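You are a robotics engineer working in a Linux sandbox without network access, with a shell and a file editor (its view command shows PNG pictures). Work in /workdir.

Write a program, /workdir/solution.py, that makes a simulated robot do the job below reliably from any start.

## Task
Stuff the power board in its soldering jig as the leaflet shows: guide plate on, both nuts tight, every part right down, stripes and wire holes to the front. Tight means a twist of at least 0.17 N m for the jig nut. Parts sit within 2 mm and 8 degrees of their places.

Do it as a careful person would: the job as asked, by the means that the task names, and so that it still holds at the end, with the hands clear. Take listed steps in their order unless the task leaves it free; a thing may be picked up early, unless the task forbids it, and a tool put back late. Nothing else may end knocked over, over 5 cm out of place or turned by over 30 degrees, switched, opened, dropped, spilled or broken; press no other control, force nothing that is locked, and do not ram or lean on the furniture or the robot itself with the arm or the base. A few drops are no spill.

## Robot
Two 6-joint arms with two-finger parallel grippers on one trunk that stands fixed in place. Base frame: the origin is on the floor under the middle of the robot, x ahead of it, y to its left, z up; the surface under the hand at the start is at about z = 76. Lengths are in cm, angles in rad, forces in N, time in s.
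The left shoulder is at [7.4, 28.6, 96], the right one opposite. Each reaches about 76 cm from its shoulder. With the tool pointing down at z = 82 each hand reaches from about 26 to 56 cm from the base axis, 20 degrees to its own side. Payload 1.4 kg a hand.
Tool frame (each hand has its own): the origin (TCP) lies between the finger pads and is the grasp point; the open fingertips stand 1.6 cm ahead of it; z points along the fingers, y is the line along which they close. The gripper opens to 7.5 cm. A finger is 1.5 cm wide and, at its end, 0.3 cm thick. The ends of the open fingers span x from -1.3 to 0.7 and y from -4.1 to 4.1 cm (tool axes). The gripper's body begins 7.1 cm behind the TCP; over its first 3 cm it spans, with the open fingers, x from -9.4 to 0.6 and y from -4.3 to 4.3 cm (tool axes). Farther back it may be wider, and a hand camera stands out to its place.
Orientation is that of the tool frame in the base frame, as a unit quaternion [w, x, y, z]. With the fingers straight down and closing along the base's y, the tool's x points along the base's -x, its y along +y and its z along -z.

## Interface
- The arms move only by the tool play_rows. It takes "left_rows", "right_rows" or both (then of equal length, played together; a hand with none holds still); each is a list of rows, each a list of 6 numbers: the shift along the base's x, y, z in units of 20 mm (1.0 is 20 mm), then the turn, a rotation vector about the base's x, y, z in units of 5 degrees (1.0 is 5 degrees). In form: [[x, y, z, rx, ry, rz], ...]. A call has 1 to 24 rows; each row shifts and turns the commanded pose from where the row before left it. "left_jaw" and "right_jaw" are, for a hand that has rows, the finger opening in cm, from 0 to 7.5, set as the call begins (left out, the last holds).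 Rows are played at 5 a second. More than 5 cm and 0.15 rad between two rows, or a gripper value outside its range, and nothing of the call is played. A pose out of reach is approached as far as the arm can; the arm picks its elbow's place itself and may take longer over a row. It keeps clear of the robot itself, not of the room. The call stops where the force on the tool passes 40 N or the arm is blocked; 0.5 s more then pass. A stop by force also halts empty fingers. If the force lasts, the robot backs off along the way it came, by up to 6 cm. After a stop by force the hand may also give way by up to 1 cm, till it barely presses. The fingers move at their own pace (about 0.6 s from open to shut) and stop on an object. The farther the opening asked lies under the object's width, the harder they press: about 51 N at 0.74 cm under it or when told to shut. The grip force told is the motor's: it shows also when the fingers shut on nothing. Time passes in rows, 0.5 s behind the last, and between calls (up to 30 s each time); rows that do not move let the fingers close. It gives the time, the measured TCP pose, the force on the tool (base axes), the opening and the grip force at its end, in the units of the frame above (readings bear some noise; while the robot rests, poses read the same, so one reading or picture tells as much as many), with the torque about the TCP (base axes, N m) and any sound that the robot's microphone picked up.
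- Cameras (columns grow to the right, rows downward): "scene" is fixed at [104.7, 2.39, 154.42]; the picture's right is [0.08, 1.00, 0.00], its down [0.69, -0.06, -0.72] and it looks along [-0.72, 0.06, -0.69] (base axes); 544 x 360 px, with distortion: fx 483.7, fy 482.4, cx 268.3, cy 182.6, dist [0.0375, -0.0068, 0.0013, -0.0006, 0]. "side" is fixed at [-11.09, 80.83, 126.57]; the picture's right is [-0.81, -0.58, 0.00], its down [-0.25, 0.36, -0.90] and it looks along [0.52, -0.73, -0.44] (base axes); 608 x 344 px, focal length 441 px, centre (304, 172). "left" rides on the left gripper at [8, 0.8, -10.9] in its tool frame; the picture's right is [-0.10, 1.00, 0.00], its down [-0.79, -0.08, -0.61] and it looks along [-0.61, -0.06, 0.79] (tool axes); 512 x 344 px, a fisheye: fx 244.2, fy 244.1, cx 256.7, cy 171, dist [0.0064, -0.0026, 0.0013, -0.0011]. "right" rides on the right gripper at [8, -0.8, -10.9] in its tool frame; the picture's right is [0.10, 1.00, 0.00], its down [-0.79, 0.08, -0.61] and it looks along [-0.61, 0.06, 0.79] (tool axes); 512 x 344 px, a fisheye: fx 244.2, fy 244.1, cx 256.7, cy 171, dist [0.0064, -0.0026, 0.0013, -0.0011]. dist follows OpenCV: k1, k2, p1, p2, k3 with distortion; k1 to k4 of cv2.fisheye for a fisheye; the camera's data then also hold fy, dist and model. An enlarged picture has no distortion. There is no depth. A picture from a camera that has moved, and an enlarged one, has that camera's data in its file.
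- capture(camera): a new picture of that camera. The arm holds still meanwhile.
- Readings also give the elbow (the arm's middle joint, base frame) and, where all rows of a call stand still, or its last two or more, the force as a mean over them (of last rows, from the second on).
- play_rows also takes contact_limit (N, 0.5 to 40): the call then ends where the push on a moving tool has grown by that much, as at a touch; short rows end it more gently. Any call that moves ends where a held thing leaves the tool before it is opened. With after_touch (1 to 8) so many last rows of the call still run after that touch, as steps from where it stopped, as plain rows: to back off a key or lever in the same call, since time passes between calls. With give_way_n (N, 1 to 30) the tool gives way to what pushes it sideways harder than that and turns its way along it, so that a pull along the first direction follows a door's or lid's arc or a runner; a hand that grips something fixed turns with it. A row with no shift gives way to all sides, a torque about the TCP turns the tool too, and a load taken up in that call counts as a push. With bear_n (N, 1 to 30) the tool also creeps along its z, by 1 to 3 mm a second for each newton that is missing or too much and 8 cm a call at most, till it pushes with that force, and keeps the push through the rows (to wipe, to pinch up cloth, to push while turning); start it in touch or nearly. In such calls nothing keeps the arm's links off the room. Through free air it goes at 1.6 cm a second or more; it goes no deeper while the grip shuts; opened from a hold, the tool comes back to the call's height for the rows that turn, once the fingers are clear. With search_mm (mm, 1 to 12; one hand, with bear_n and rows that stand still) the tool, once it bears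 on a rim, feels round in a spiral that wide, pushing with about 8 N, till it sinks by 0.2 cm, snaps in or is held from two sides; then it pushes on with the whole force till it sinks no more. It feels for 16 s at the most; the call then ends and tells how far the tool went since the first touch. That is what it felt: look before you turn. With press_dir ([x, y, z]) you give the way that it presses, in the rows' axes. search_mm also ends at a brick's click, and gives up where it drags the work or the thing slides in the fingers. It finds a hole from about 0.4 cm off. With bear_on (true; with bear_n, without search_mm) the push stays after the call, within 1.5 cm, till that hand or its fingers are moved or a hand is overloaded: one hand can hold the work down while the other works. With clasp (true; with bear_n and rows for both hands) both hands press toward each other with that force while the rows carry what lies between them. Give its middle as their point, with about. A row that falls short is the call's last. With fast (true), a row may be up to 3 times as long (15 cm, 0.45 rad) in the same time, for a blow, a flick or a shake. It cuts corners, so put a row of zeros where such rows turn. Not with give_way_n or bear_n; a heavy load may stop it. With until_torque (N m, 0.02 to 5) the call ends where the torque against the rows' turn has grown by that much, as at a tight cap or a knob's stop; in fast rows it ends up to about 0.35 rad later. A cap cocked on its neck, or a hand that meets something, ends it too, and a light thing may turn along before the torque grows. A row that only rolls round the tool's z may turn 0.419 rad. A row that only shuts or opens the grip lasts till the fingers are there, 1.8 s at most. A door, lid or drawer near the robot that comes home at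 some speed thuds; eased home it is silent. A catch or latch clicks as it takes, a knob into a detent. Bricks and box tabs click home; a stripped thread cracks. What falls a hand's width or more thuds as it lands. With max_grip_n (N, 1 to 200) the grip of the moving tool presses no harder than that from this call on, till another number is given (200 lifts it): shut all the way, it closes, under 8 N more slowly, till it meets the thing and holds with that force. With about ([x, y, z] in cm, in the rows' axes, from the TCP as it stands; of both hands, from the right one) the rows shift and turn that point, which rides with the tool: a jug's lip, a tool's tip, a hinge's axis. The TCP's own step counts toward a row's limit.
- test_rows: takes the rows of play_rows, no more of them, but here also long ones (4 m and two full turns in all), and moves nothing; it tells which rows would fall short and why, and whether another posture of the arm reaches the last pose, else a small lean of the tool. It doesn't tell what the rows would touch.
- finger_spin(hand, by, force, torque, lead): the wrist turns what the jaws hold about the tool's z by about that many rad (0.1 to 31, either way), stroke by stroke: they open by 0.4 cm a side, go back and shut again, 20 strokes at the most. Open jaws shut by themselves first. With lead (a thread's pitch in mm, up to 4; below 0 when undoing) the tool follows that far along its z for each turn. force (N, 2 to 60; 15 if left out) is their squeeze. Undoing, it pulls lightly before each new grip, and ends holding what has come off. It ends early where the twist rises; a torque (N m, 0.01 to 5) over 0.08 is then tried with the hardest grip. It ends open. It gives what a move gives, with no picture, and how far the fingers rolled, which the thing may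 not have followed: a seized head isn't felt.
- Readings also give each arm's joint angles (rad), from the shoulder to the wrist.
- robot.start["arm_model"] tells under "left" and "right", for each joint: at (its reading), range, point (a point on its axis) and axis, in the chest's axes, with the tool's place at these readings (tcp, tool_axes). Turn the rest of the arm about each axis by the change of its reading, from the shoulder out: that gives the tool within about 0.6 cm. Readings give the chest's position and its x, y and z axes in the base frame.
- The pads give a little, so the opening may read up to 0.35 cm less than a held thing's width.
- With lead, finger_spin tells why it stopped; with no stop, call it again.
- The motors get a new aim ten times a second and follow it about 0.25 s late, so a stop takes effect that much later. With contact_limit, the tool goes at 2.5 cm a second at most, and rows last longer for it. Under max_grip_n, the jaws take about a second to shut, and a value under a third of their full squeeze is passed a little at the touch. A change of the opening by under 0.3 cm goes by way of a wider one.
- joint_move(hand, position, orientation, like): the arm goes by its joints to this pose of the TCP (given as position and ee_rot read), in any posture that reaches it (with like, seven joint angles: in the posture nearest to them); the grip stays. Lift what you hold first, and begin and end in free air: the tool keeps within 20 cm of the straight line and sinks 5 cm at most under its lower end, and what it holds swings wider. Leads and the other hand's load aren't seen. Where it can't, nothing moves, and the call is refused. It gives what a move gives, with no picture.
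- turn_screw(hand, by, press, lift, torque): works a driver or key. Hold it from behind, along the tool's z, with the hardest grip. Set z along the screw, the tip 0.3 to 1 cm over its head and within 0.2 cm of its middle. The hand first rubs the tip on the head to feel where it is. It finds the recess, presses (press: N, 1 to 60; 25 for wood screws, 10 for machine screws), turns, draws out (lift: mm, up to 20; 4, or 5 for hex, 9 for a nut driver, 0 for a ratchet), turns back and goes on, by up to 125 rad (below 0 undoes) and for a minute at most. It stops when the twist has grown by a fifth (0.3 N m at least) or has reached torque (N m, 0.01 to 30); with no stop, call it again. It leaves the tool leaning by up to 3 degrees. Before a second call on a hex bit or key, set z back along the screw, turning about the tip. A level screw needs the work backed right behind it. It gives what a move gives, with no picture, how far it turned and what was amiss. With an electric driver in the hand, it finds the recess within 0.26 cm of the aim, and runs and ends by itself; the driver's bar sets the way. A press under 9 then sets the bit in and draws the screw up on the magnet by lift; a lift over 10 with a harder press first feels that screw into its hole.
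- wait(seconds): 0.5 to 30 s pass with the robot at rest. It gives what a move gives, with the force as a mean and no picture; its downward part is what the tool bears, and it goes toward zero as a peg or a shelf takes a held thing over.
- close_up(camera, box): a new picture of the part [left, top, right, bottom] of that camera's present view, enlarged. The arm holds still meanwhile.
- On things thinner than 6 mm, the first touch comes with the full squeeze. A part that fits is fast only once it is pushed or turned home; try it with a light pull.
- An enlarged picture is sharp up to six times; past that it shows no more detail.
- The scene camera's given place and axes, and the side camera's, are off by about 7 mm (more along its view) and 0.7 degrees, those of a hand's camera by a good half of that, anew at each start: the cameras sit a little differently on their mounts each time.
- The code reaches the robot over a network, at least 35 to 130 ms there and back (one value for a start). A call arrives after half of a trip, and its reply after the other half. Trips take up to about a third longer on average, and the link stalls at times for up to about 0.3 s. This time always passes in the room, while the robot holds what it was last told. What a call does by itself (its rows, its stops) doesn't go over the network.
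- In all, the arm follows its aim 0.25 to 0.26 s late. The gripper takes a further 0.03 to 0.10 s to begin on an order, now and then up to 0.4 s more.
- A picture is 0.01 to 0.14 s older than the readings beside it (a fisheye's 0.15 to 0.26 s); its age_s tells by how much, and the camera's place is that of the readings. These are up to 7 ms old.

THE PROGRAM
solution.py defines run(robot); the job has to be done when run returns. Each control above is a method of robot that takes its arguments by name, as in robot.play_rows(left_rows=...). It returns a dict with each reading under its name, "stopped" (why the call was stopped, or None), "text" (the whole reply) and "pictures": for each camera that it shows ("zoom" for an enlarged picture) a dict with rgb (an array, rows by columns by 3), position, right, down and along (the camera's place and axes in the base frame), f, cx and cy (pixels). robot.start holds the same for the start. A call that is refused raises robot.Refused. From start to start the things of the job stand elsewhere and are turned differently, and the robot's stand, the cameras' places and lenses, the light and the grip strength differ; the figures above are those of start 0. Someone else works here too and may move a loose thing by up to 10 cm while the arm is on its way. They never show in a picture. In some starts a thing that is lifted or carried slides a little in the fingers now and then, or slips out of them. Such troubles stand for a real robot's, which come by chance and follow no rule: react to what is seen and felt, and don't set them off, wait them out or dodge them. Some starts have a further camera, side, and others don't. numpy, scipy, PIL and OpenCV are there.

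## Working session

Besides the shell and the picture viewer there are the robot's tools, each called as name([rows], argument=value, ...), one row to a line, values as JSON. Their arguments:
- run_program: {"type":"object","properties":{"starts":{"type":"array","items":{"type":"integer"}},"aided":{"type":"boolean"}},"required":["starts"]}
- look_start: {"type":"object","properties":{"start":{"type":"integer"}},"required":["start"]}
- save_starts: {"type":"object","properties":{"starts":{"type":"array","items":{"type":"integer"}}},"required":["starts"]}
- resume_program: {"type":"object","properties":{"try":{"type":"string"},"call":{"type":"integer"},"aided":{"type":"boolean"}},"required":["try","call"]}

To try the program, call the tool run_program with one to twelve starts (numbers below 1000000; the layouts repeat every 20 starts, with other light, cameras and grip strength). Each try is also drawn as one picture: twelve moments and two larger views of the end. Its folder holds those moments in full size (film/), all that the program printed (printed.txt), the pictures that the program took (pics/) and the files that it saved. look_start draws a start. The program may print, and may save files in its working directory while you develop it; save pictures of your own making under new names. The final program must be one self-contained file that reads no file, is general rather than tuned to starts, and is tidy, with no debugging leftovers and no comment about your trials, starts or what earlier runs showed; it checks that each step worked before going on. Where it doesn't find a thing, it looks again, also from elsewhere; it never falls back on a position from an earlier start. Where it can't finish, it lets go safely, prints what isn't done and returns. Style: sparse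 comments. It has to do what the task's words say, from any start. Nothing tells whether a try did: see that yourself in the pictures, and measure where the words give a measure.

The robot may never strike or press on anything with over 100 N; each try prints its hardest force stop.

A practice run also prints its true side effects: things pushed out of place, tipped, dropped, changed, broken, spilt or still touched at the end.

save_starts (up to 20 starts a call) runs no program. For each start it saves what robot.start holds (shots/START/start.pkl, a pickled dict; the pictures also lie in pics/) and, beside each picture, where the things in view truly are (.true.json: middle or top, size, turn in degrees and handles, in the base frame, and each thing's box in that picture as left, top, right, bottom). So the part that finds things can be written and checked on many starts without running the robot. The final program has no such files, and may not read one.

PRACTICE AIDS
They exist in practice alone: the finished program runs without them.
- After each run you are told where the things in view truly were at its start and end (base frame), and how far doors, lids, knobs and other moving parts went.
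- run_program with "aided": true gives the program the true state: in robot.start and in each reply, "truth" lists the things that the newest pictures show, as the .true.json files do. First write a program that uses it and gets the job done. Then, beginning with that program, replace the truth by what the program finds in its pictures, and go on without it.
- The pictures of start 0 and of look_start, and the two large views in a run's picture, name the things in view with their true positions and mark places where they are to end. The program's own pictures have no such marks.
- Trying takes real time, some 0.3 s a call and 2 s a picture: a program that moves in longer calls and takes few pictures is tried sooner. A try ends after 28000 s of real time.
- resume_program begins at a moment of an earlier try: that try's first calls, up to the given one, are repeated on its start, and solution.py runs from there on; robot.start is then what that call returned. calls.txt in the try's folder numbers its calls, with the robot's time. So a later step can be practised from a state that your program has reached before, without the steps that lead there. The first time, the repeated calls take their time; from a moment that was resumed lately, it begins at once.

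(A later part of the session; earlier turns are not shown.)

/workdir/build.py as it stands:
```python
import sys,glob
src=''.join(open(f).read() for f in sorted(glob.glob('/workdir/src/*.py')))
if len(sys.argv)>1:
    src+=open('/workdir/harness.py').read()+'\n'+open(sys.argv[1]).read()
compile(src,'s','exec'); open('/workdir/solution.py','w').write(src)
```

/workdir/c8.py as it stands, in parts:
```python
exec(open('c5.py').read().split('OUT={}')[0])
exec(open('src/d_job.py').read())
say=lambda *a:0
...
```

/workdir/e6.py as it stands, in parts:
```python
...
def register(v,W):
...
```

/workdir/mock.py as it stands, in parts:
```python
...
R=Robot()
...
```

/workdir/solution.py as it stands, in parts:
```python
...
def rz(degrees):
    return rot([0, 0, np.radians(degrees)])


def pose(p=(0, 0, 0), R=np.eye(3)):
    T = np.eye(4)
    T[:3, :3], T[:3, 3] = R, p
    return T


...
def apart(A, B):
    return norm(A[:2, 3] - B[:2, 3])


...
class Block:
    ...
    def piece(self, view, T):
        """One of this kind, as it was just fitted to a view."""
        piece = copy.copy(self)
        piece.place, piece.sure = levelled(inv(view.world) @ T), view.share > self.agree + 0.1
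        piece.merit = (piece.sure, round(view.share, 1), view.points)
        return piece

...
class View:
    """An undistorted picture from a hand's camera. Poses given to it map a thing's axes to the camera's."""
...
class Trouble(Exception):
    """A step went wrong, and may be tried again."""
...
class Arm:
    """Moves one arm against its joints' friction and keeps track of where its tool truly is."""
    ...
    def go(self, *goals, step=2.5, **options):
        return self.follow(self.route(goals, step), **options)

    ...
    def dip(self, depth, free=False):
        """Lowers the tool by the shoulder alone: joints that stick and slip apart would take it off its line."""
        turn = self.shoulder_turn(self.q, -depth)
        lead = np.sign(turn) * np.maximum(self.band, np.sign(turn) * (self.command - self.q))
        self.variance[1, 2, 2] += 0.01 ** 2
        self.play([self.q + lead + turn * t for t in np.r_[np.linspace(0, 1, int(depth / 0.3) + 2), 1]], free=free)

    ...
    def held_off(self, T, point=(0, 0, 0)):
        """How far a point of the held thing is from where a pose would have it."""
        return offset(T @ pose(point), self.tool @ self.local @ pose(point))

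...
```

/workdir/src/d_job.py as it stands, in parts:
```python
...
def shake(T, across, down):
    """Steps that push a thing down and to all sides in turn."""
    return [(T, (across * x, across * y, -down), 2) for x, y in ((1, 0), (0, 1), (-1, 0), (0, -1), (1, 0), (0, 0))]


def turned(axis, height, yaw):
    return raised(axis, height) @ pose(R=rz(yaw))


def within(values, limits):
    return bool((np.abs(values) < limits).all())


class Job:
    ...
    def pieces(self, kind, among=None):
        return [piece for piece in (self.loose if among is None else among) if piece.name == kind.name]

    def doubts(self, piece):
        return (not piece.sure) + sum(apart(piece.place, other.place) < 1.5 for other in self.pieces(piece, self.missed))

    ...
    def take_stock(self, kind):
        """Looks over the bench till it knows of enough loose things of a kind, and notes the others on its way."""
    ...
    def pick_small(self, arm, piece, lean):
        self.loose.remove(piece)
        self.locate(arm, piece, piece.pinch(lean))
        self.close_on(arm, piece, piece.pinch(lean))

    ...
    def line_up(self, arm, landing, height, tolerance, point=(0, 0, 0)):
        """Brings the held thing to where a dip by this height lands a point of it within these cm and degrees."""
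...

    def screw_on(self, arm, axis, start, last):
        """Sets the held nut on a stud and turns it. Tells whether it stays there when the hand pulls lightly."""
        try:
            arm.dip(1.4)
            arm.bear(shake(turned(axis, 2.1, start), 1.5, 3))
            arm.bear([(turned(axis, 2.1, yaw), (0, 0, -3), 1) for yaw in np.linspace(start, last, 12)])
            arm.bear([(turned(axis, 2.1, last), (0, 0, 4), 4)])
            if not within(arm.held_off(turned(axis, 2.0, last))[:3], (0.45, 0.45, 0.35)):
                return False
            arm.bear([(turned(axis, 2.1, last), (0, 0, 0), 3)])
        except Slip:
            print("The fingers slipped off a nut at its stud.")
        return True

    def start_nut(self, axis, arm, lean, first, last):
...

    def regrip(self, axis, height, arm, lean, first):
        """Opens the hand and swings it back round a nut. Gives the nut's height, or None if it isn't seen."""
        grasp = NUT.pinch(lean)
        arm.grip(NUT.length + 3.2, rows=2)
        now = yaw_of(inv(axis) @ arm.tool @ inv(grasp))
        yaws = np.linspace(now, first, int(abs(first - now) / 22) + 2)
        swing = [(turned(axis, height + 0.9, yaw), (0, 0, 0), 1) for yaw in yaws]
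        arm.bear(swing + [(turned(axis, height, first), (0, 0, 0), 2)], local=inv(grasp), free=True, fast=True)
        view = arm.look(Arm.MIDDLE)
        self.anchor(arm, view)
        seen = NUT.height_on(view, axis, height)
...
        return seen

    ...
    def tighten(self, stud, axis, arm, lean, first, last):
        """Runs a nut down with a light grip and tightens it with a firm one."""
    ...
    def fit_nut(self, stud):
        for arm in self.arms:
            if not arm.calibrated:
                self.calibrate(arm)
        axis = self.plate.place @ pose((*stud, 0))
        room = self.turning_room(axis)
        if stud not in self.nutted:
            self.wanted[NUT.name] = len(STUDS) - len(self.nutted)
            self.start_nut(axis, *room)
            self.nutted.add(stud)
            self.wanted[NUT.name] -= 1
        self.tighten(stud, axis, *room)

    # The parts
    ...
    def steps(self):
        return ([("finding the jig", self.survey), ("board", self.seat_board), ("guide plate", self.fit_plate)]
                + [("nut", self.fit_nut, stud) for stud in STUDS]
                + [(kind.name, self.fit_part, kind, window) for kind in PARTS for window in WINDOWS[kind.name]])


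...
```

View /workdir/v/a.png

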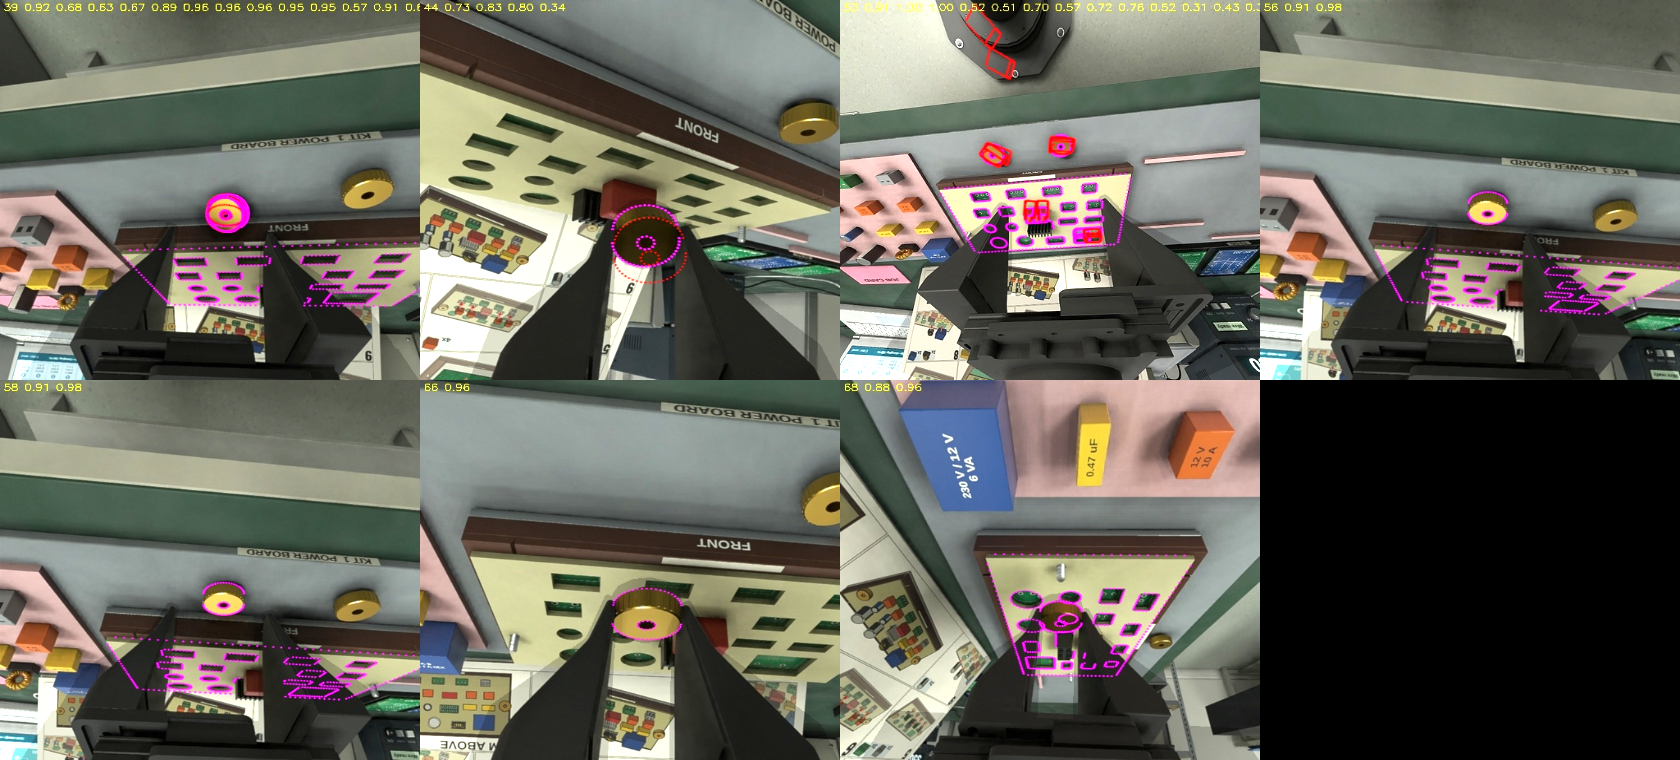

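```bash
cd /workdir && python - <<'E'
def sub(p,old,new):
    s=open(p).read(); assert s.count(old)==1,(p,old,s.count(old)); open(p,'w').write(s.replace(old,new))
J='src/d_job.py'
s=open(J).read(); a=s.index('    def screw_on'); b=s.index('    def regrip')
s=s[:a]+'''    def start_nut(self, stud, axis, arm, lean, first, last):
        """Sets a nut on a stud and turns it till a light pull doesn't lift it."""
        self.take_stock(NUT)
        self.pick_small(arm, min(self.pieces(NUT), key=lambda piece: (self.doubts(piece), apart(piece.place, axis))), lean)
        start = min(first - 10, last + 120)
        for _ in range(6):
            self.line_up(arm, turned(axis, 2.6, start), 0.6, (0.05, 0.05, 0.25, 1.0, 1.0, 4.0))
            # If the fingers lose the nut from here on, it is looked for on the stud first.
            self.nutted.add(stud)
            arm.dip(1.4)
            arm.bear(shake(turned(axis, 2.1, start), 1.5, 3))
            arm.bear([(turned(axis, 2.1, yaw), (0, 0, -3), 1) for yaw in np.linspace(start, last, 12)])
            arm.bear([(turned(axis, 2.1, last), (0, 0, 4), 4)])
            if within(arm.held_off(turned(axis, 2.0, last))[:3], (0.45, 0.45, 0.35)):
                arm.bear([(turned(axis, 2.1, last), (0, 0, 0), 3)])
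                arm.load = None
                return
            arm.go(turned(axis, 3.3, last) @ inv(arm.local), step=0.6)
        self.nutted.discard(stud)
        raise Trouble("the nut won't start on its stud")

'''+s[b:]
open(J,'w').write(s)
sub(J,'''            self.start_nut(axis, *room)
            self.nutted.add(stud)
            self.wanted[NUT.name] -= 1
        self.tighten(stud, axis, *room)
''','''            self.start_nut(stud, axis, *room)
        self.tighten(stud, axis, *room)
        self.wanted[NUT.name] -= 1
''')
E
python build.py && cat > shim.py <<'E'
class Dev: pass
View.marks=[]
_i=Job.__init__
def _init(s,r): Dev.job=s; _i(s,r)
Job.__init__=_init
MODE=os.environ.get('MODE'); _b=Arm.bear; once=[]
def bear(s,steps,*a,**k):
    if MODE and not once and tuple(steps[0][1])==(0,0,4):
        once.append(1); w,l=R.held.pop(s.side); R.w[s.side]=0.0
        if MODE=='drop': w[1]=pose((35.0,4,78.2),rz(-90))
    return _b(s,steps,*a,**k)
Arm.bear=bear
import atexit; atexit.register(lambda: print([np.round(w[1][:3,3],2) for w in W if w[0]=='nut'],Dev.job.wanted['nut']))
E
for m in "" stay drop; do MODE=$m python mock.py 0 0 "$(cat shim.py)"; done; diff solution_032.py solution.py; awk 'length>130' solution.py
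```

```text
The board is stuffed.
[array([48.2 , -1.4 , 81.05]), array([46.4 , 21.4 , 81.05])] 0
Trying again: the nut slipped in the fingers
The board is stuffed.
[array([48.19, -1.4 , 81.05]), array([46.4 , 21.4 , 81.05])] 0
Trying again: the nut slipped in the fingers
Trying again: a nut won't go tight
The board is stuffed.
[array([48.2 , -1.4 , 81.05]), array([46.4 , 21.4 , 81.05])] 0
376a377,379
>     def match_tilted(self, view, T, slack):
>         return None
> 
508a512,527
>     def tilted_edges(self, eye):
>         top = ring(0, 0, 1.2, 0, n=48)
>         return np.vstack([self.loose_edges(eye), top[facing(top, eye)]])
> 
>     def match_tilted(self, view, T, slack):
>         """Its pose where it has tipped over onto its rim, or None."""
>         fits, spread = [], (slack, slack, 0.4, 0.2, 0.2, 0.002)
>         for way in range(0, 360, 30):
>             seen = self.fit(view, T @ pose(R=rz(way) @ rx(40) @ rz(-way)), spread, edges=self.tilted_edges)
>             if seen is not None and view.share > 0.8 and 12 < tilt_of(inv(view.world) @ seen) < 55:
>                 bore, face = (np.median(view.sample(view.project(seen, ring(0, 0, r, 0)[:, :3]))[:, 0]) for r in (0.15, 0.7))
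>                 if bore < 0.7 * face and self.marked(view, seen):
>                     fits.append((view.points, view.share, seen))
>         view.points, view.share, seen = max(fits, key=lambda fit: fit[0], default=(0, 0, None))
>         return seen
> 
516c535
< NUT = Knurled("nut", 0.25, "yellow", "khaki")
---
> NUT = Knurled("nut", 0.3, "yellow", "khaki")
1161a1181,1182
>             if seen is None:
>                 seen = kind.match_tilted(view, view.world @ T, 0.4)
1203a1225,1230
>     def grounded(self, view, piece):
>         """A piece's place. A nut's size tells its distance poorly, so it is slid along the line of sight onto the mat."""
>         sight = piece.place[:3, 3] - inv(view.world)[:3, 3]
>         excess = piece.place[2, 3] - self.plate.place[2, 3] - piece.rests
>         return pose(-sight * excess / sight[2] * (piece.name == NUT.name and abs(excess) < 0.45)) @ piece.place
> 
1211,1212c1238,1243
<                 return [piece.piece(view, seen).place]
<         return [other.place for other in self.spot(view, piece, *piece.place[:2, 3], 1.5)[:1]]
---
>                 return [self.grounded(view, piece.piece(view, seen))]
>         seen = piece.match_tilted(view, view.world @ piece.place, 0.5)
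>         if seen is not None:
>             self.set_upright(arm, piece, inv(view.world) @ seen)
>             raise Trouble("a %s lay tilted" % piece.name)
>         return [self.grounded(view, other) for other in self.spot(view, piece, *piece.place[:2, 3], 1.5)[:1]]
1254a1286,1297
>     def set_upright(self, arm, piece, T):
>         """Grips a round thing that lies tilted across its level diameter, and sets it down level and clear of the jig."""
>         plate = self.plate.place
>         x, y, _ = plate[:3, :3].T @ T[:3, 2]
>         yaw, pitch = (np.degrees(np.arctan2(x, -y)) + 90) % 180 - 90, np.copysign(tilt_of(T), -y)
>         piece.place, grasp = pose(T[:3, 3], plate[:3, :3] @ rz(yaw) @ rx(pitch)), piece.pinch(22 - pitch / 2)
>         self.travel(arm, raised(piece.place, 2.5) @ grasp, jaw=piece.length + 1.3)
>         self.close_on(arm, piece, grasp)
>         spot = gap(plate, T)[:2]
>         piece.place = plate @ pose((*spot / min(1, np.abs(spot / (15.5, 10.5)).max()), piece.rests), rz(yaw))
>         self.put_back()
> 
1398c1441
<     def start_nut(self, axis, arm, lean, first, last):
---
>     def start_nut(self, stud, axis, arm, lean, first, last):
1404a1448,1449
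>             # If the fingers lose the nut from here on, it is looked for on the stud first.
>             self.nutted.add(stud)
1413a1459
>         self.nutted.discard(stud)
1427c1473
<         arm.settle(turned(axis, (seen or height) - 0.05, first) @ grasp, np.array([0.2, 0.2, 0.15, 2, 2, 4]), PAD, tries=3)
---
>         arm.settle(turned(axis, seen or height, first) @ grasp, np.array([0.2, 0.2, 0.15, 2, 2, 4]), PAD, tries=3)
1481,1483c1527
<             self.start_nut(axis, *room)
<             self.nutted.add(stud)
<             self.wanted[NUT.name] -= 1
---
>             self.start_nut(stud, axis, *room)
1484a1529
>         self.wanted[NUT.name] -= 1
```

```bash
cd /workdir; ls -la solution.py solution_032.py; wc -l solution.py; python -c "import ast;ast.parse(open('solution.py').read())"
```

```text
-rw-r--r-- 1 agent agent 79815 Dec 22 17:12 solution.py
-rw-r--r-- 1 agent agent 77181 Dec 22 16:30 solution_032.py
1666 solution.py
```

run_program(starts=[70,71,72,73,74,75,76,77,78,79,80,81])

```text
start 70: the program ran to its end; ended at 1110 s after 732 calls; force stops 0; side effects: none; picture: runs/037_start70/film.png
truly, at the start (base frame, cm): bare power board middle [45.2, 30.5, 79.0], turned 0.0 degrees; guide plate middle [45.2, 45.5, 78.9], turned 0.0 degrees; transformer middle [52.4, -8.4, 78.8], turned -90.0 degrees; ring choke middle [52.4, -15.2, 78.9], turned -90.0 degrees; large capacitor middle [52.4, -21.6, 79.0], turned -90.0 degrees; large capacitor middle [52.4, -27.6, 79.0], turned -90.0 degrees; small capacitor middle [47.2, -21.6, 78.5], turned -90.0 degrees; small capacitor middle [47.2, -27.6, 78.5], turned -90.0 degrees; film capacitor middle [47.0, -8.4, 78.3], turned -90.0 degrees; film capacitor middle [47.0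, -14.8, 78.3], turned -90.0 degrees; relay middle [42.2, -8.4, 78.3], turned -90.0 degrees; relay middle [42.2, -14.8, 78.3], turned -90.0 degrees; relay middle [42.2, -21.6, 78.3], turned -90.0 degrees; relay middle [42.2, -27.6, 78.3], turned -90.0 degrees; three-way terminal middle [37.6, -14.8, 78.3], turned -90.0 degrees; three-way terminal middle [37.6, -21.6, 78.3], turned -90.0 degrees
truly, at the end (base frame, cm): bare power board middle [46.3, 10.0, 80.2], turned -90.0 degrees; guide plate middle [46.3, 9.9, 80.6], turned -90.0 degrees; transformer middle [50.3, 17.2, 80.4], turned -90.0 degrees; ring choke middle [51.1, 12.0, 80.4], turned -90.0 degrees; large capacitor middle [50.8, 6.9, 80.6], turned -89.0 degrees; large capacitor middle [50.8, 2.5, 80.6], turned -90.0 degrees; small capacitor middle [47.3, 5.5, 80.1], turned -89.0 degrees; small capacitor middle [47.3, 2.1, 80.1], turned -89.0 degrees; film capacitor middle [46.9, 18.0, 79.9], turned -90.0 degrees; film capacitor middle [46.9, 14.2, 79.9], turned -90.0 degrees; relay middle [44.1, 18.0, 79.9], turned -90.0 degrees; relay middle [44.1, 14.4, 79.9], turned -91.0 degrees; relay middle [44.1, 5.5, 79.9], turned -90.0 degrees; relay middle [44.1, 1.9, 79.9], turned -90.0 degrees; three-way terminal middle [41.2, 12.3, 79.9], turned -90.0 degrees; three-way terminal middle [41.2, 7.5, 79.9], turned -90.0 degrees
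The board is stuffed.

start 71: the program ran to its end; ended at 1136 s after 807 calls; force stops 0; side effects: none; picture: runs/037_start71/film.png
truly, at the start (base frame, cm): bare power board middle [45.2, 30.5, 79.0], turned 0.0 degrees; guide plate middle [45.2, 45.5, 78.9], turned 0.0 degrees; transformer middle [52.4, -8.4, 78.8], turned -90.0 degrees; ring choke middle [52.4, -15.2, 78.9], turned -90.0 degrees; large capacitor middle [52.4, -21.6, 79.0], turned -90.0 degrees; large capacitor middle [52.4, -27.6, 79.0], turned -90.0 degrees; small capacitor middle [47.2, -21.6, 78.5], turned -90.0 degrees; small capacitor middle [47.2, -27.6, 78.5], turned -90.0 degrees; film capacitor middle [47.0, -8.4, 78.3], turned -90.0 degrees; film capacitor middle [47.0, -14.8, 78.3], turned -90.0 degrees; relay middle [42.2, -8.4, 78.3], turned -90.0 degrees; relay middle [42.2, -14.8, 78.3], turned -90.0 degrees; relay middle [42.2, -21.6, 78.3], turned -90.0 degrees; relay middle [42.2, -27.6, 78.3], turned -90.0 degrees; three-way terminal middle [37.6, -14.8, 78.3], turned -90.0 degrees; three-way terminal middle [37.6, -21.6, 78.3], turned -90.0 degrees
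truly, at the end (base frame, cm): bare power board middle [46.4, 10.0, 80.2], turned -90.0 degrees; guide plate middle [46.3, 10.0, 80.6], turned -90.0 degrees; transformer middle [50.3, 17.3, 80.4], turned -90.0 degrees; ring choke middle [51.2, 12.0, 80.4], turned -90.0 degrees; large capacitor middle [50.8, 2.6, 80.6], turned -90.0 degrees; large capacitor middle [50.8, 7.0, 80.6], turned -87.0 degrees; small capacitor middle [47.3, 2.2, 80.1], turned -88.0 degrees; small capacitor middle [47.3, 5.6, 80.1], turned -90.0 degrees; film capacitor middle [47.0, 18.1, 79.9], turned -91.0 degrees; film capacitor middle [47.0, 14.3, 79.9], turned -90.0 degrees; relay middle [44.2, 18.1, 79.9], turned -90.0 degrees; relay middle [44.2, 14.5, 79.9], turned -90.0 degrees; relay middle [44.1, 5.6, 79.9], turned -90.0 degrees; relay middle [44.1, 2.0, 79.9], turned -90.0 degrees; three-way terminal middle [41.3, 12.5, 79.9], turned -90.0 degrees; three-way terminal middle [41.3, 7.7, 79.9], turned -90.0 degrees
The board is stuffed.

start 72: the program ran to its end; ended at 1090 s after 759 calls; force stops 0; side effects: none; picture: runs/037_start72/film.png
truly, at the start (base frame, cm): bare power board middle [45.2, 30.5, 79.0], turned 0.0 degrees; guide plate middle [45.2, 45.5, 78.9], turned 0.0 degrees; transformer middle [52.4, -8.4, 78.8], turned -90.0 degrees; ring choke middle [52.4, -15.2, 78.9], turned -90.0 degrees; large capacitor middle [52.4, -21.6, 79.0], turned -90.0 degrees; large capacitor middle [52.4, -27.6, 79.0], turned -90.0 degrees; small capacitor middle [47.2, -21.6, 78.5], turned -90.0 degrees; small capacitor middle [47.2, -27.6, 78.5], turned -90.0 degrees; film capacitor middle [47.0, -8.4, 78.3], turned -90.0 degrees; film capacitor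 middle [47.0, -14.8, 78.3], turned -90.0 degrees; relay middle [42.2, -8.4, 78.3], turned -90.0 degrees; relay middle [42.2, -14.8, 78.3], turned -90.0 degrees; relay middle [42.2, -21.6, 78.3], turned -90.0 degrees; relay middle [42.2, -27.6, 78.3], turned -90.0 degrees; three-way terminal middle [37.6, -14.8, 78.3], turned -90.0 degrees; three-way terminal middle [37.6, -21.6, 78.3], turned -90.0 degrees
truly, at the end (base frame, cm): bare power board middle [46.4, 10.0, 80.2], turned -90.0 degrees; guide plate middle [46.4, 10.0, 80.6], turned -90.0 degrees; transformer middle [50.4, 17.2, 80.4], turned -90.0 degrees; ring choke middle [51.2, 12.0, 80.4], turned -90.0 degrees; large capacitor middle [50.8, 2.6, 80.6], turned -90.0 degrees; large capacitor middle [50.8, 7.0, 80.6], turned -90.0 degrees; small capacitor middle [47.3, 5.6, 80.1], turned -89.0 degrees; small capacitor middle [47.3, 2.2, 80.1], turned -90.0 degrees; film capacitor middle [47.0, 18.0, 79.9], turned -90.0 degrees; film capacitor middle [47.0, 14.3, 79.9], turned -90.0 degrees; relay middle [44.2, 18.1, 79.9], turned -90.0 degrees; relay middle [44.2, 14.4, 79.9], turned -91.0 degrees; relay middle [44.1, 5.6, 79.9], turned -90.0 degrees; relay middle [44.1, 2.0, 79.9], turned -90.0 degrees; three-way terminal middle [41.3, 12.5, 79.9], turned -91.0 degrees; three-way terminal middle [41.2, 7.6, 79.9], turned -90.0 degrees
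The board is stuffed.

start 73: the program ran to its end; ended at 1173 s after 770 calls; force stops 0; side effects: none; picture: runs/037_start73/film.png
truly, at the start (base frame, cm): bare power board middle [45.2, 30.5, 79.0], turned 0.0 degrees; guide plate middle [45.2, 45.5, 78.9], turned 0.0 degrees; transformer middle [52.4, -8.4, 78.8], turned -90.0 degrees; ring choke middle [52.4, -15.2, 78.9], turned -90.0 degrees; large capacitor middle [52.4, -21.6, 79.0], turned -90.0 degrees; large capacitor middle [52.4, -27.6, 79.0], turned -90.0 degrees; small capacitor middle [47.2, -21.6, 78.5], turned -90.0 degrees; small capacitor middle [47.2, -27.6, 78.5], turned -90.0 degrees; film capacitor middle [47.0, -8.4, 78.3], turned -90.0 degrees; film capacitor middle [47.0, -14.8, 78.3], turned -90.0 degrees; relay middle [42.2, -8.4, 78.3], turned -90.0 degrees; relay middle [42.2, -14.8, 78.3], turned -90.0 degrees; relay middle [42.2, -21.6, 78.3], turned -90.0 degrees; relay middle [42.2, -27.6, 78.3], turned -90.0 degrees; three-way terminal middle [37.6, -14.8, 78.3], turned -90.0 degrees; three-way terminal middle [37.6, -21.6, 78.3], turned -90.0 degrees
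truly, at the end (base frame, cm): bare power board middle [46.4, 10.0, 80.2], turned -90.0 degrees; guide plate middle [46.4, 10.0, 80.6], turned -90.0 degrees; transformer middle [50.4, 17.2, 80.4], turned -90.0 degrees; ring choke middle [51.1, 12.0, 80.4], turned -91.0 degrees; large capacitor middle [50.8, 7.1, 80.6], turned -87.0 degrees; large capacitor middle [50.8, 2.6, 80.6], turned -89.0 degrees; small capacitor middle [47.3, 5.6, 80.1], turned -88.0 degrees; small capacitor middle [47.3, 2.2, 80.1], turned -89.0 degrees; film capacitor middle [47.0, 18.0, 79.9], turned -91.0 degrees; film capacitor middle [47.0, 14.2, 79.9], turned -90.0 degrees; relay middle [44.2, 18.1, 79.9], turned -90.0 degrees; relay middle [44.2, 14.5, 79.9], turned -90.0 degrees; relay middle [44.1, 5.6, 79.9], turned -90.0 degrees; relay middle [44.1, 2.0, 79.9], turned -90.0 degrees; three-way terminal middle [41.3, 12.5, 79.9], turned -90.0 degrees; three-way terminal middle [41.2, 7.6, 79.9], turned -90.0 degrees
The board is stuffed.

start 74: the program ran to its end; ended at 1118 s after 785 calls; force stops 0; side effects: none; picture: runs/037_start74/film.png
truly, at the start (base frame, cm): bare power board middle [45.2, 30.5, 79.0], turned 0.0 degrees; guide plate middle [45.2, 45.5, 78.9], turned 0.0 degrees; transformer middle [52.4, -8.4, 78.8], turned -90.0 degrees; ring choke middle [52.4, -15.2, 78.9], turned -90.0 degrees; large capacitor middle [52.4, -21.6, 79.0], turned -90.0 degrees; large capacitor middle [52.4, -27.6, 79.0], turned -90.0 degrees; small capacitor middle [47.2, -21.6, 78.5], turned -90.0 degrees; small capacitor middle [47.2, -27.6, 78.5], turned -90.0 degrees; film capacitor middle [47.0, -8.4, 78.3], turned -90.0 degrees; film capacitor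 middle [47.0, -14.8, 78.3], turned -90.0 degrees; relay middle [42.2, -8.4, 78.3], turned -90.0 degrees; relay middle [42.2, -14.8, 78.3], turned -90.0 degrees; relay middle [42.2, -21.6, 78.3], turned -90.0 degrees; relay middle [42.2, -27.6, 78.3], turned -90.0 degrees; three-way terminal middle [37.6, -14.8, 78.3], turned -90.0 degrees; three-way terminal middle [37.6, -21.6, 78.3], turned -90.0 degrees
truly, at the end (base frame, cm): bare power board middle [46.4, 10.0, 80.2], turned -90.0 degrees; guide plate middle [46.4, 10.0, 80.6], turned -90.0 degrees; transformer middle [50.4, 17.2, 80.4], turned -90.0 degrees; ring choke middle [51.2, 12.0, 80.4], turned -90.0 degrees; large capacitor middle [50.8, 6.9, 80.6], turned -90.0 degrees; large capacitor middle [50.9, 2.5, 80.6], turned -89.0 degrees; small capacitor middle [47.4, 5.6, 80.1], turned -89.0 degrees; small capacitor middle [47.4, 2.2, 80.1], turned -88.0 degrees; film capacitor middle [47.0, 18.0, 79.9], turned -90.0 degrees; film capacitor middle [47.0, 14.1, 79.9], turned -90.0 degrees; relay middle [44.2, 18.0, 79.9], turned -90.0 degrees; relay middle [44.2, 14.4, 79.9], turned -90.0 degrees; relay middle [44.2, 5.6, 79.9], turned -90.0 degrees; relay middle [44.2, 2.0, 79.9], turned -90.0 degrees; three-way terminal middle [41.3, 12.4, 79.9], turned -90.0 degrees; three-way terminal middle [41.3, 7.6, 79.9], turned -90.0 degrees
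Trying again: the transformer slipped in the fingers
Trying again: the hand didn't get round the transformer
The board is stuffed.

start 75: the program ran to its end; ended at 1165 s after 776 calls; force stops 0; side effects: none; picture: runs/037_start75/film.png
truly, at the start (base frame, cm): bare power board middle [45.2, 30.5, 79.0], turned 0.0 degrees; guide plate middle [45.2, 45.5, 78.9], turned 0.0 degrees; transformer middle [52.4, -8.4, 78.8], turned -90.0 degrees; ring choke middle [52.4, -15.2, 78.9], turned -90.0 degrees; large capacitor middle [52.4, -21.6, 79.0], turned -90.0 degrees; large capacitor middle [52.4, -27.6, 79.0], turned -90.0 degrees; small capacitor middle [47.2, -21.6, 78.5], turned -90.0 degrees; small capacitor middle [47.2, -27.6, 78.5], turned -90.0 degrees; film capacitor middle [47.0, -8.4, 78.3], turned -90.0 degrees; film capacitor middle [47.0, -14.8, 78.3], turned -90.0 degrees; relay middle [42.2, -8.4, 78.3], turned -90.0 degrees; relay middle [42.2, -14.8, 78.3], turned -90.0 degrees; relay middle [42.2, -21.6, 78.3], turned -90.0 degrees; relay middle [42.2, -27.6, 78.3], turned -90.0 degrees; three-way terminal middle [37.6, -14.8, 78.3], turned -90.0 degrees; three-way terminal middle [37.6, -21.6, 78.3], turned -90.0 degrees
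truly, at the end (base frame, cm): bare power board middle [46.4, 10.0, 80.2], turned -90.0 degrees; guide plate middle [46.3, 10.0, 80.6], turned -90.0 degrees; transformer middle [50.4, 17.2, 80.4], turned -90.0 degrees; ring choke middle [51.1, 11.9, 80.4], turned -90.0 degrees; large capacitor middle [50.8, 6.9, 80.6], turned -88.0 degrees; large capacitor middle [50.8, 2.5, 80.6], turned -89.0 degrees; small capacitor middle [47.3, 5.5, 80.1], turned -88.0 degrees; small capacitor middle [47.3, 2.1, 80.1], turned -89.0 degrees; film capacitor middle [46.9, 17.9, 79.9], turned -90.0 degrees; film capacitor middle [46.9, 14.2, 79.9], turned -88.0 degrees; relay middle [44.1, 18.0, 79.9], turned -90.0 degrees; relay middle [44.1, 14.4, 79.9], turned -90.0 degrees; relay middle [44.1, 1.9, 79.9], turned -89.0 degrees; relay middle [44.1, 5.5, 79.9], turned -90.0 degrees; three-way terminal middle [41.2, 12.4, 79.9], turned -90.0 degrees; three-way terminal middle [41.2, 2.8, 79.9], turned -90.0 degrees
The board is stuffed.

start 76: the program ran to its end; ended at 1159 s after 797 calls; force stops 0; side effects: none; picture: runs/037_start76/film.png
truly, at the start (base frame, cm): bare power board middle [45.2, 30.5, 79.0], turned 0.0 degrees; guide plate middle [45.2, 45.5, 78.9], turned 0.0 degrees; transformer middle [52.4, -8.4, 78.8], turned -90.0 degrees; ring choke middle [52.4, -15.2, 78.9], turned -90.0 degrees; large capacitor middle [52.4, -21.6, 79.0], turned -90.0 degrees; large capacitor middle [52.4, -27.6, 79.0], turned -90.0 degrees; small capacitor middle [47.2, -21.6, 78.5], turned -90.0 degrees; small capacitor middle [47.2, -27.6, 78.5], turned -90.0 degrees; film capacitor middle [47.0, -8.4, 78.3], turned -90.0 degrees; film capacitor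 middle [47.0, -14.8, 78.3], turned -90.0 degrees; relay middle [42.2, -8.4, 78.3], turned -90.0 degrees; relay middle [42.2, -14.8, 78.3], turned -90.0 degrees; relay middle [42.2, -21.6, 78.3], turned -90.0 degrees; relay middle [42.2, -27.6, 78.3], turned -90.0 degrees; three-way terminal middle [37.6, -14.8, 78.3], turned -90.0 degrees; three-way terminal middle [37.6, -21.6, 78.3], turned -90.0 degrees
truly, at the end (base frame, cm): bare power board middle [46.4, 10.0, 80.2], turned -90.0 degrees; guide plate middle [46.3, 10.0, 80.6], turned -90.0 degrees; transformer middle [50.3, 17.2, 80.4], turned -90.0 degrees; ring choke middle [51.1, 12.0, 80.4], turned -91.0 degrees; large capacitor middle [50.8, 2.6, 80.6], turned -89.0 degrees; large capacitor middle [50.8, 7.0, 80.6], turned -90.0 degrees; small capacitor middle [47.3, 5.6, 80.1], turned -89.0 degrees; small capacitor middle [47.3, 2.3, 80.1], turned -89.0 degrees; film capacitor middle [46.9, 18.1, 79.9], turned -91.0 degrees; film capacitor middle [47.0, 14.2, 79.9], turned -91.0 degrees; relay middle [44.1, 18.1, 79.9], turned -90.0 degrees; relay middle [44.1, 14.5, 79.9], turned -90.0 degrees; relay middle [44.1, 5.6, 79.9], turned -90.0 degrees; relay middle [44.1, 2.0, 79.9], turned -90.0 degrees; three-way terminal middle [41.2, 12.5, 79.9], turned -91.0 degrees; three-way terminal middle [41.2, 2.8, 79.9], turned -90.0 degrees
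Trying again: can't make out the left hand's fingers
Trying again: can't make out the left hand's fingers
Trying again: can't make out the left hand's fingers
The board is stuffed.

start 77: the program ran to its end; ended at 1102 s after 780 calls; force stops 0; side effects: none; picture: runs/037_start77/film.png
truly, at the start (base frame, cm): bare power board middle [45.2, 30.5, 79.0], turned 0.0 degrees; guide plate middle [45.2, 45.5, 78.9], turned 0.0 degrees; transformer middle [52.4, -8.4, 78.8], turned -90.0 degrees; ring choke middle [52.4, -15.2, 78.9], turned -90.0 degrees; large capacitor middle [52.4, -21.6, 79.0], turned -90.0 degrees; large capacitor middle [52.4, -27.6, 79.0], turned -90.0 degrees; small capacitor middle [47.2, -21.6, 78.5], turned -90.0 degrees; small capacitor middle [47.2, -27.6, 78.5], turned -90.0 degrees; film capacitor middle [47.0, -8.4, 78.3], turned -90.0 degrees; film capacitor middle [47.0, -14.8, 78.3], turned -90.0 degrees; relay middle [42.2, -8.4, 78.3], turned -90.0 degrees; relay middle [42.2, -14.8, 78.3], turned -90.0 degrees; relay middle [42.2, -21.6, 78.3], turned -90.0 degrees; relay middle [42.2, -27.6, 78.3], turned -90.0 degrees; three-way terminal middle [37.6, -14.8, 78.3], turned -90.0 degrees; three-way terminal middle [37.6, -21.6, 78.3], turned -90.0 degrees
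truly, at the end (base frame, cm): bare power board middle [46.4, 10.0, 80.2], turned -90.0 degrees; guide plate middle [46.4, 10.1, 80.6], turned -90.0 degrees; transformer middle [50.3, 17.3, 80.4], turned -90.0 degrees; ring choke middle [51.2, 12.1, 80.4], turned -90.0 degrees; large capacitor middle [50.8, 7.0, 80.6], turned -87.0 degrees; large capacitor middle [50.8, 2.6, 80.6], turned -90.0 degrees; small capacitor middle [47.3, 5.7, 80.1], turned -89.0 degrees; small capacitor middle [47.3, 2.2, 80.1], turned -90.0 degrees; film capacitor middle [46.9, 18.1, 79.9], turned -90.0 degrees; film capacitor middle [46.9, 14.3, 79.9], turned -90.0 degrees; relay middle [44.1, 18.1, 79.9], turned -90.0 degrees; relay middle [44.2, 14.5, 79.9], turned -90.0 degrees; relay middle [44.1, 5.7, 79.9], turned -90.0 degrees; relay middle [44.1, 2.0, 79.9], turned -90.0 degrees; three-way terminal middle [41.3, 12.5, 79.9], turned -91.0 degrees; three-way terminal middle [41.2, 7.7, 79.9], turned -90.0 degrees
The board is stuffed.

start 78: the program ran to its end; ended at 1400 s after 1043 calls; force stops 0; side effects: none; picture: runs/037_start78/film.png
truly, at the start (base frame, cm): bare power board middle [45.2, 30.5, 79.0], turned 0.0 degrees; guide plate middle [45.2, 45.5, 78.9], turned 0.0 degrees; transformer middle [52.4, -8.4, 78.8], turned -90.0 degrees; ring choke middle [52.4, -15.2, 78.9], turned -90.0 degrees; large capacitor middle [52.4, -21.6, 79.0], turned -90.0 degrees; large capacitor middle [52.4, -27.6, 79.0], turned -90.0 degrees; small capacitor middle [47.2, -21.6, 78.5], turned -90.0 degrees; small capacitor middle [47.2, -27.6, 78.5], turned -90.0 degrees; film capacitor middle [47.0, -8.4, 78.3], turned -90.0 degrees; film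 capacitor middle [47.0, -14.8, 78.3], turned -90.0 degrees; relay middle [42.2, -8.4, 78.3], turned -90.0 degrees; relay middle [42.2, -14.8, 78.3], turned -90.0 degrees; relay middle [42.2, -21.6, 78.3], turned -90.0 degrees; relay middle [42.2, -27.6, 78.3], turned -90.0 degrees; three-way terminal middle [37.6, -14.8, 78.3], turned -90.0 degrees; three-way terminal middle [37.6, -21.6, 78.3], turned -90.0 degrees
truly, at the end (base frame, cm): bare power board middle [46.4, 10.0, 80.2], turned -90.0 degrees; guide plate middle [46.4, 10.0, 80.6], turned -90.0 degrees; transformer middle [50.4, 17.3, 80.4], turned -90.0 degrees; ring choke middle [51.2, 12.0, 80.4], turned -90.0 degrees; large capacitor middle [50.9, 7.0, 80.6], turned -89.0 degrees; large capacitor middle [50.9, 2.6, 80.6], turned -90.0 degrees; small capacitor middle [47.4, 5.6, 80.1], turned -89.0 degrees; small capacitor middle [47.4, 2.2, 80.1], turned -90.0 degrees; film capacitor middle [47.0, 18.0, 79.9], turned -91.0 degrees; film capacitor middle [47.0, 14.2, 79.9], turned -89.0 degrees; relay middle [44.2, 18.1, 79.9], turned -90.0 degrees; relay middle [43.9, 14.4, 80.3], turned -90.0 degrees; relay middle [44.2, 5.6, 79.9], turned -90.0 degrees; relay middle [44.2, 2.0, 79.9], turned -90.0 degrees; three-way terminal middle [41.3, 12.4, 79.9], turned -90.0 degrees; three-way terminal middle [41.3, 7.7, 79.9], turned -90.0 degrees
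The board is stuffed.

start 79: the program ran to its end; ended at 1170 s after 836 calls; force stops 0; side effects: none; picture: runs/037_start79/film.png
truly, at the start (base frame, cm): bare power board middle [45.2, 30.5, 79.0], turned 0.0 degrees; guide plate middle [45.2, 45.5, 78.9], turned 0.0 degrees; transformer middle [52.4, -8.4, 78.8], turned -90.0 degrees; ring choke middle [52.4, -15.2, 78.9], turned -90.0 degrees; large capacitor middle [52.4, -21.6, 79.0], turned -90.0 degrees; large capacitor middle [52.4, -27.6, 79.0], turned -90.0 degrees; small capacitor middle [47.2, -21.6, 78.5], turned -90.0 degrees; small capacitor middle [47.2, -27.6, 78.5], turned -90.0 degrees; film capacitor middle [47.0, -8.4, 78.3], turned -90.0 degrees; film capacitor middle [47.0, -14.8, 78.3], turned -90.0 degrees; relay middle [42.2, -8.4, 78.3], turned -90.0 degrees; relay middle [42.2, -14.8, 78.3], turned -90.0 degrees; relay middle [42.2, -21.6, 78.3], turned -90.0 degrees; relay middle [42.2, -27.6, 78.3], turned -90.0 degrees; three-way terminal middle [37.6, -14.8, 78.3], turned -90.0 degrees; three-way terminal middle [37.6, -21.6, 78.3], turned -90.0 degrees
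truly, at the end (base frame, cm): bare power board middle [46.4, 10.0, 80.2], turned -90.0 degrees; guide plate middle [46.4, 10.0, 80.6], turned -90.0 degrees; transformer middle [50.4, 17.3, 80.4], turned -90.0 degrees; ring choke middle [51.2, 12.1, 80.4], turned -90.0 degrees; large capacitor middle [50.8, 7.0, 80.6], turned -91.0 degrees; large capacitor middle [50.8, 2.6, 80.6], turned -90.0 degrees; small capacitor middle [47.3, 5.6, 80.1], turned -91.0 degrees; small capacitor middle [47.3, 2.2, 80.1], turned -90.0 degrees; film capacitor middle [47.0, 18.0, 79.9], turned -91.0 degrees; film capacitor middle [47.0, 14.2, 79.9], turned -91.0 degrees; relay middle [44.2, 18.1, 79.9], turned -90.0 degrees; relay middle [44.2, 14.5, 79.9], turned -90.0 degrees; relay middle [44.1, 5.6, 79.9], turned -90.0 degrees; relay middle [44.1, 2.0, 79.9], turned -90.0 degrees; three-way terminal middle [41.3, 12.5, 79.9], turned -91.0 degrees; three-way terminal middle [41.2, 7.6, 79.9], turned -90.0 degrees
The board is stuffed.

start 80: the program ran to its end; ended at 1157 s after 795 calls; force stops 0; side effects: none; picture: runs/037_start80/film.png
truly, at the start (base frame, cm): bare power board middle [45.2, 30.5, 79.0], turned 0.0 degrees; guide plate middle [45.2, 45.5, 78.9], turned 0.0 degrees; transformer middle [52.4, -8.4, 78.8], turned -90.0 degrees; ring choke middle [52.4, -15.2, 78.9], turned -90.0 degrees; large capacitor middle [52.4, -21.6, 79.0], turned -90.0 degrees; large capacitor middle [52.4, -27.6, 79.0], turned -90.0 degrees; small capacitor middle [47.2, -21.6, 78.5], turned -90.0 degrees; small capacitor middle [47.2, -27.6, 78.5], turned -90.0 degrees; film capacitor middle [47.0, -8.4, 78.3], turned -90.0 degrees; film capacitor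 middle [47.0, -14.8, 78.3], turned -90.0 degrees; relay middle [42.2, -8.4, 78.3], turned -90.0 degrees; relay middle [42.2, -14.8, 78.3], turned -90.0 degrees; relay middle [42.2, -21.6, 78.3], turned -90.0 degrees; relay middle [42.2, -27.6, 78.3], turned -90.0 degrees; three-way terminal middle [37.6, -14.8, 78.3], turned -90.0 degrees; three-way terminal middle [37.6, -21.6, 78.3], turned -90.0 degrees
truly, at the end (base frame, cm): bare power board middle [46.4, 10.0, 80.2], turned -90.0 degrees; guide plate middle [46.4, 10.0, 80.6], turned -90.0 degrees; transformer middle [50.4, 17.3, 80.4], turned -90.0 degrees; ring choke middle [51.2, 12.1, 80.4], turned -90.0 degrees; large capacitor middle [50.9, 7.0, 80.6], turned -90.0 degrees; large capacitor middle [50.9, 2.6, 80.6], turned -89.0 degrees; small capacitor middle [47.4, 5.7, 80.1], turned -89.0 degrees; small capacitor middle [47.4, 2.3, 80.1], turned -89.0 degrees; film capacitor middle [47.0, 18.0, 79.9], turned -90.0 degrees; film capacitor middle [47.0, 14.3, 79.9], turned -91.0 degrees; relay middle [44.2, 18.1, 79.9], turned -90.0 degrees; relay middle [44.2, 14.5, 79.9], turned -90.0 degrees; relay middle [44.2, 5.7, 79.9], turned -90.0 degrees; relay middle [44.2, 2.0, 79.9], turned -90.0 degrees; three-way terminal middle [41.3, 12.5, 79.9], turned -90.0 degrees; three-way terminal middle [41.3, 7.6, 79.9], turned -90.0 degrees
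The board is stuffed.

start 81: the program ran to its end; ended at 1153 s after 785 calls; force stops 0; side effects: none; picture: runs/037_start81/film.png
truly, at the start (base frame, cm): bare power board middle [45.2, 30.5, 79.0], turned 0.0 degrees; guide plate middle [45.2, 45.5, 78.9], turned 0.0 degrees; transformer middle [52.4, -8.4, 78.8], turned -90.0 degrees; ring choke middle [52.4, -15.2, 78.9], turned -90.0 degrees; large capacitor middle [52.4, -21.6, 79.0], turned -90.0 degrees; large capacitor middle [52.4, -27.6, 79.0], turned -90.0 degrees; small capacitor middle [47.2, -21.6, 78.5], turned -90.0 degrees; small capacitor middle [47.2, -27.6, 78.5], turned -90.0 degrees; film capacitor middle [47.0, -8.4, 78.3], turned -90.0 degrees; film capacitor middle [47.0, -14.8, 78.3], turned -90.0 degrees; relay middle [42.2, -8.4, 78.3], turned -90.0 degrees; relay middle [42.2, -14.8, 78.3], turned -90.0 degrees; relay middle [42.2, -21.6, 78.3], turned -90.0 degrees; relay middle [42.2, -27.6, 78.3], turned -90.0 degrees; three-way terminal middle [37.6, -14.8, 78.3], turned -90.0 degrees; three-way terminal middle [37.6, -21.6, 78.3], turned -90.0 degrees
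truly, at the end (base frame, cm): bare power board middle [46.4, 10.0, 80.2], turned -90.0 degrees; guide plate middle [46.4, 10.0, 80.6], turned -90.0 degrees; transformer middle [50.4, 17.2, 80.4], turned -90.0 degrees; ring choke middle [51.2, 12.0, 80.4], turned -91.0 degrees; large capacitor middle [50.8, 7.0, 80.6], turned -91.0 degrees; large capacitor middle [50.8, 2.6, 80.6], turned -91.0 degrees; small capacitor middle [47.3, 5.6, 80.1], turned -89.0 degrees; small capacitor middle [47.3, 2.2, 80.1], turned -92.0 degrees; film capacitor middle [47.0, 18.0, 79.9], turned -91.0 degrees; film capacitor middle [47.0, 14.3, 79.9], turned -90.0 degrees; relay middle [44.2, 18.1, 79.9], turned -90.0 degrees; relay middle [44.2, 14.5, 79.9], turned -89.0 degrees; relay middle [44.1, 5.6, 79.9], turned -90.0 degrees; relay middle [44.1, 2.0, 79.9], turned -90.0 degrees; three-way terminal middle [41.3, 12.5, 79.9], turned -90.0 degrees; three-way terminal middle [41.2, 7.7, 79.9], turned -90.0 degrees
The board is stuffed.
```

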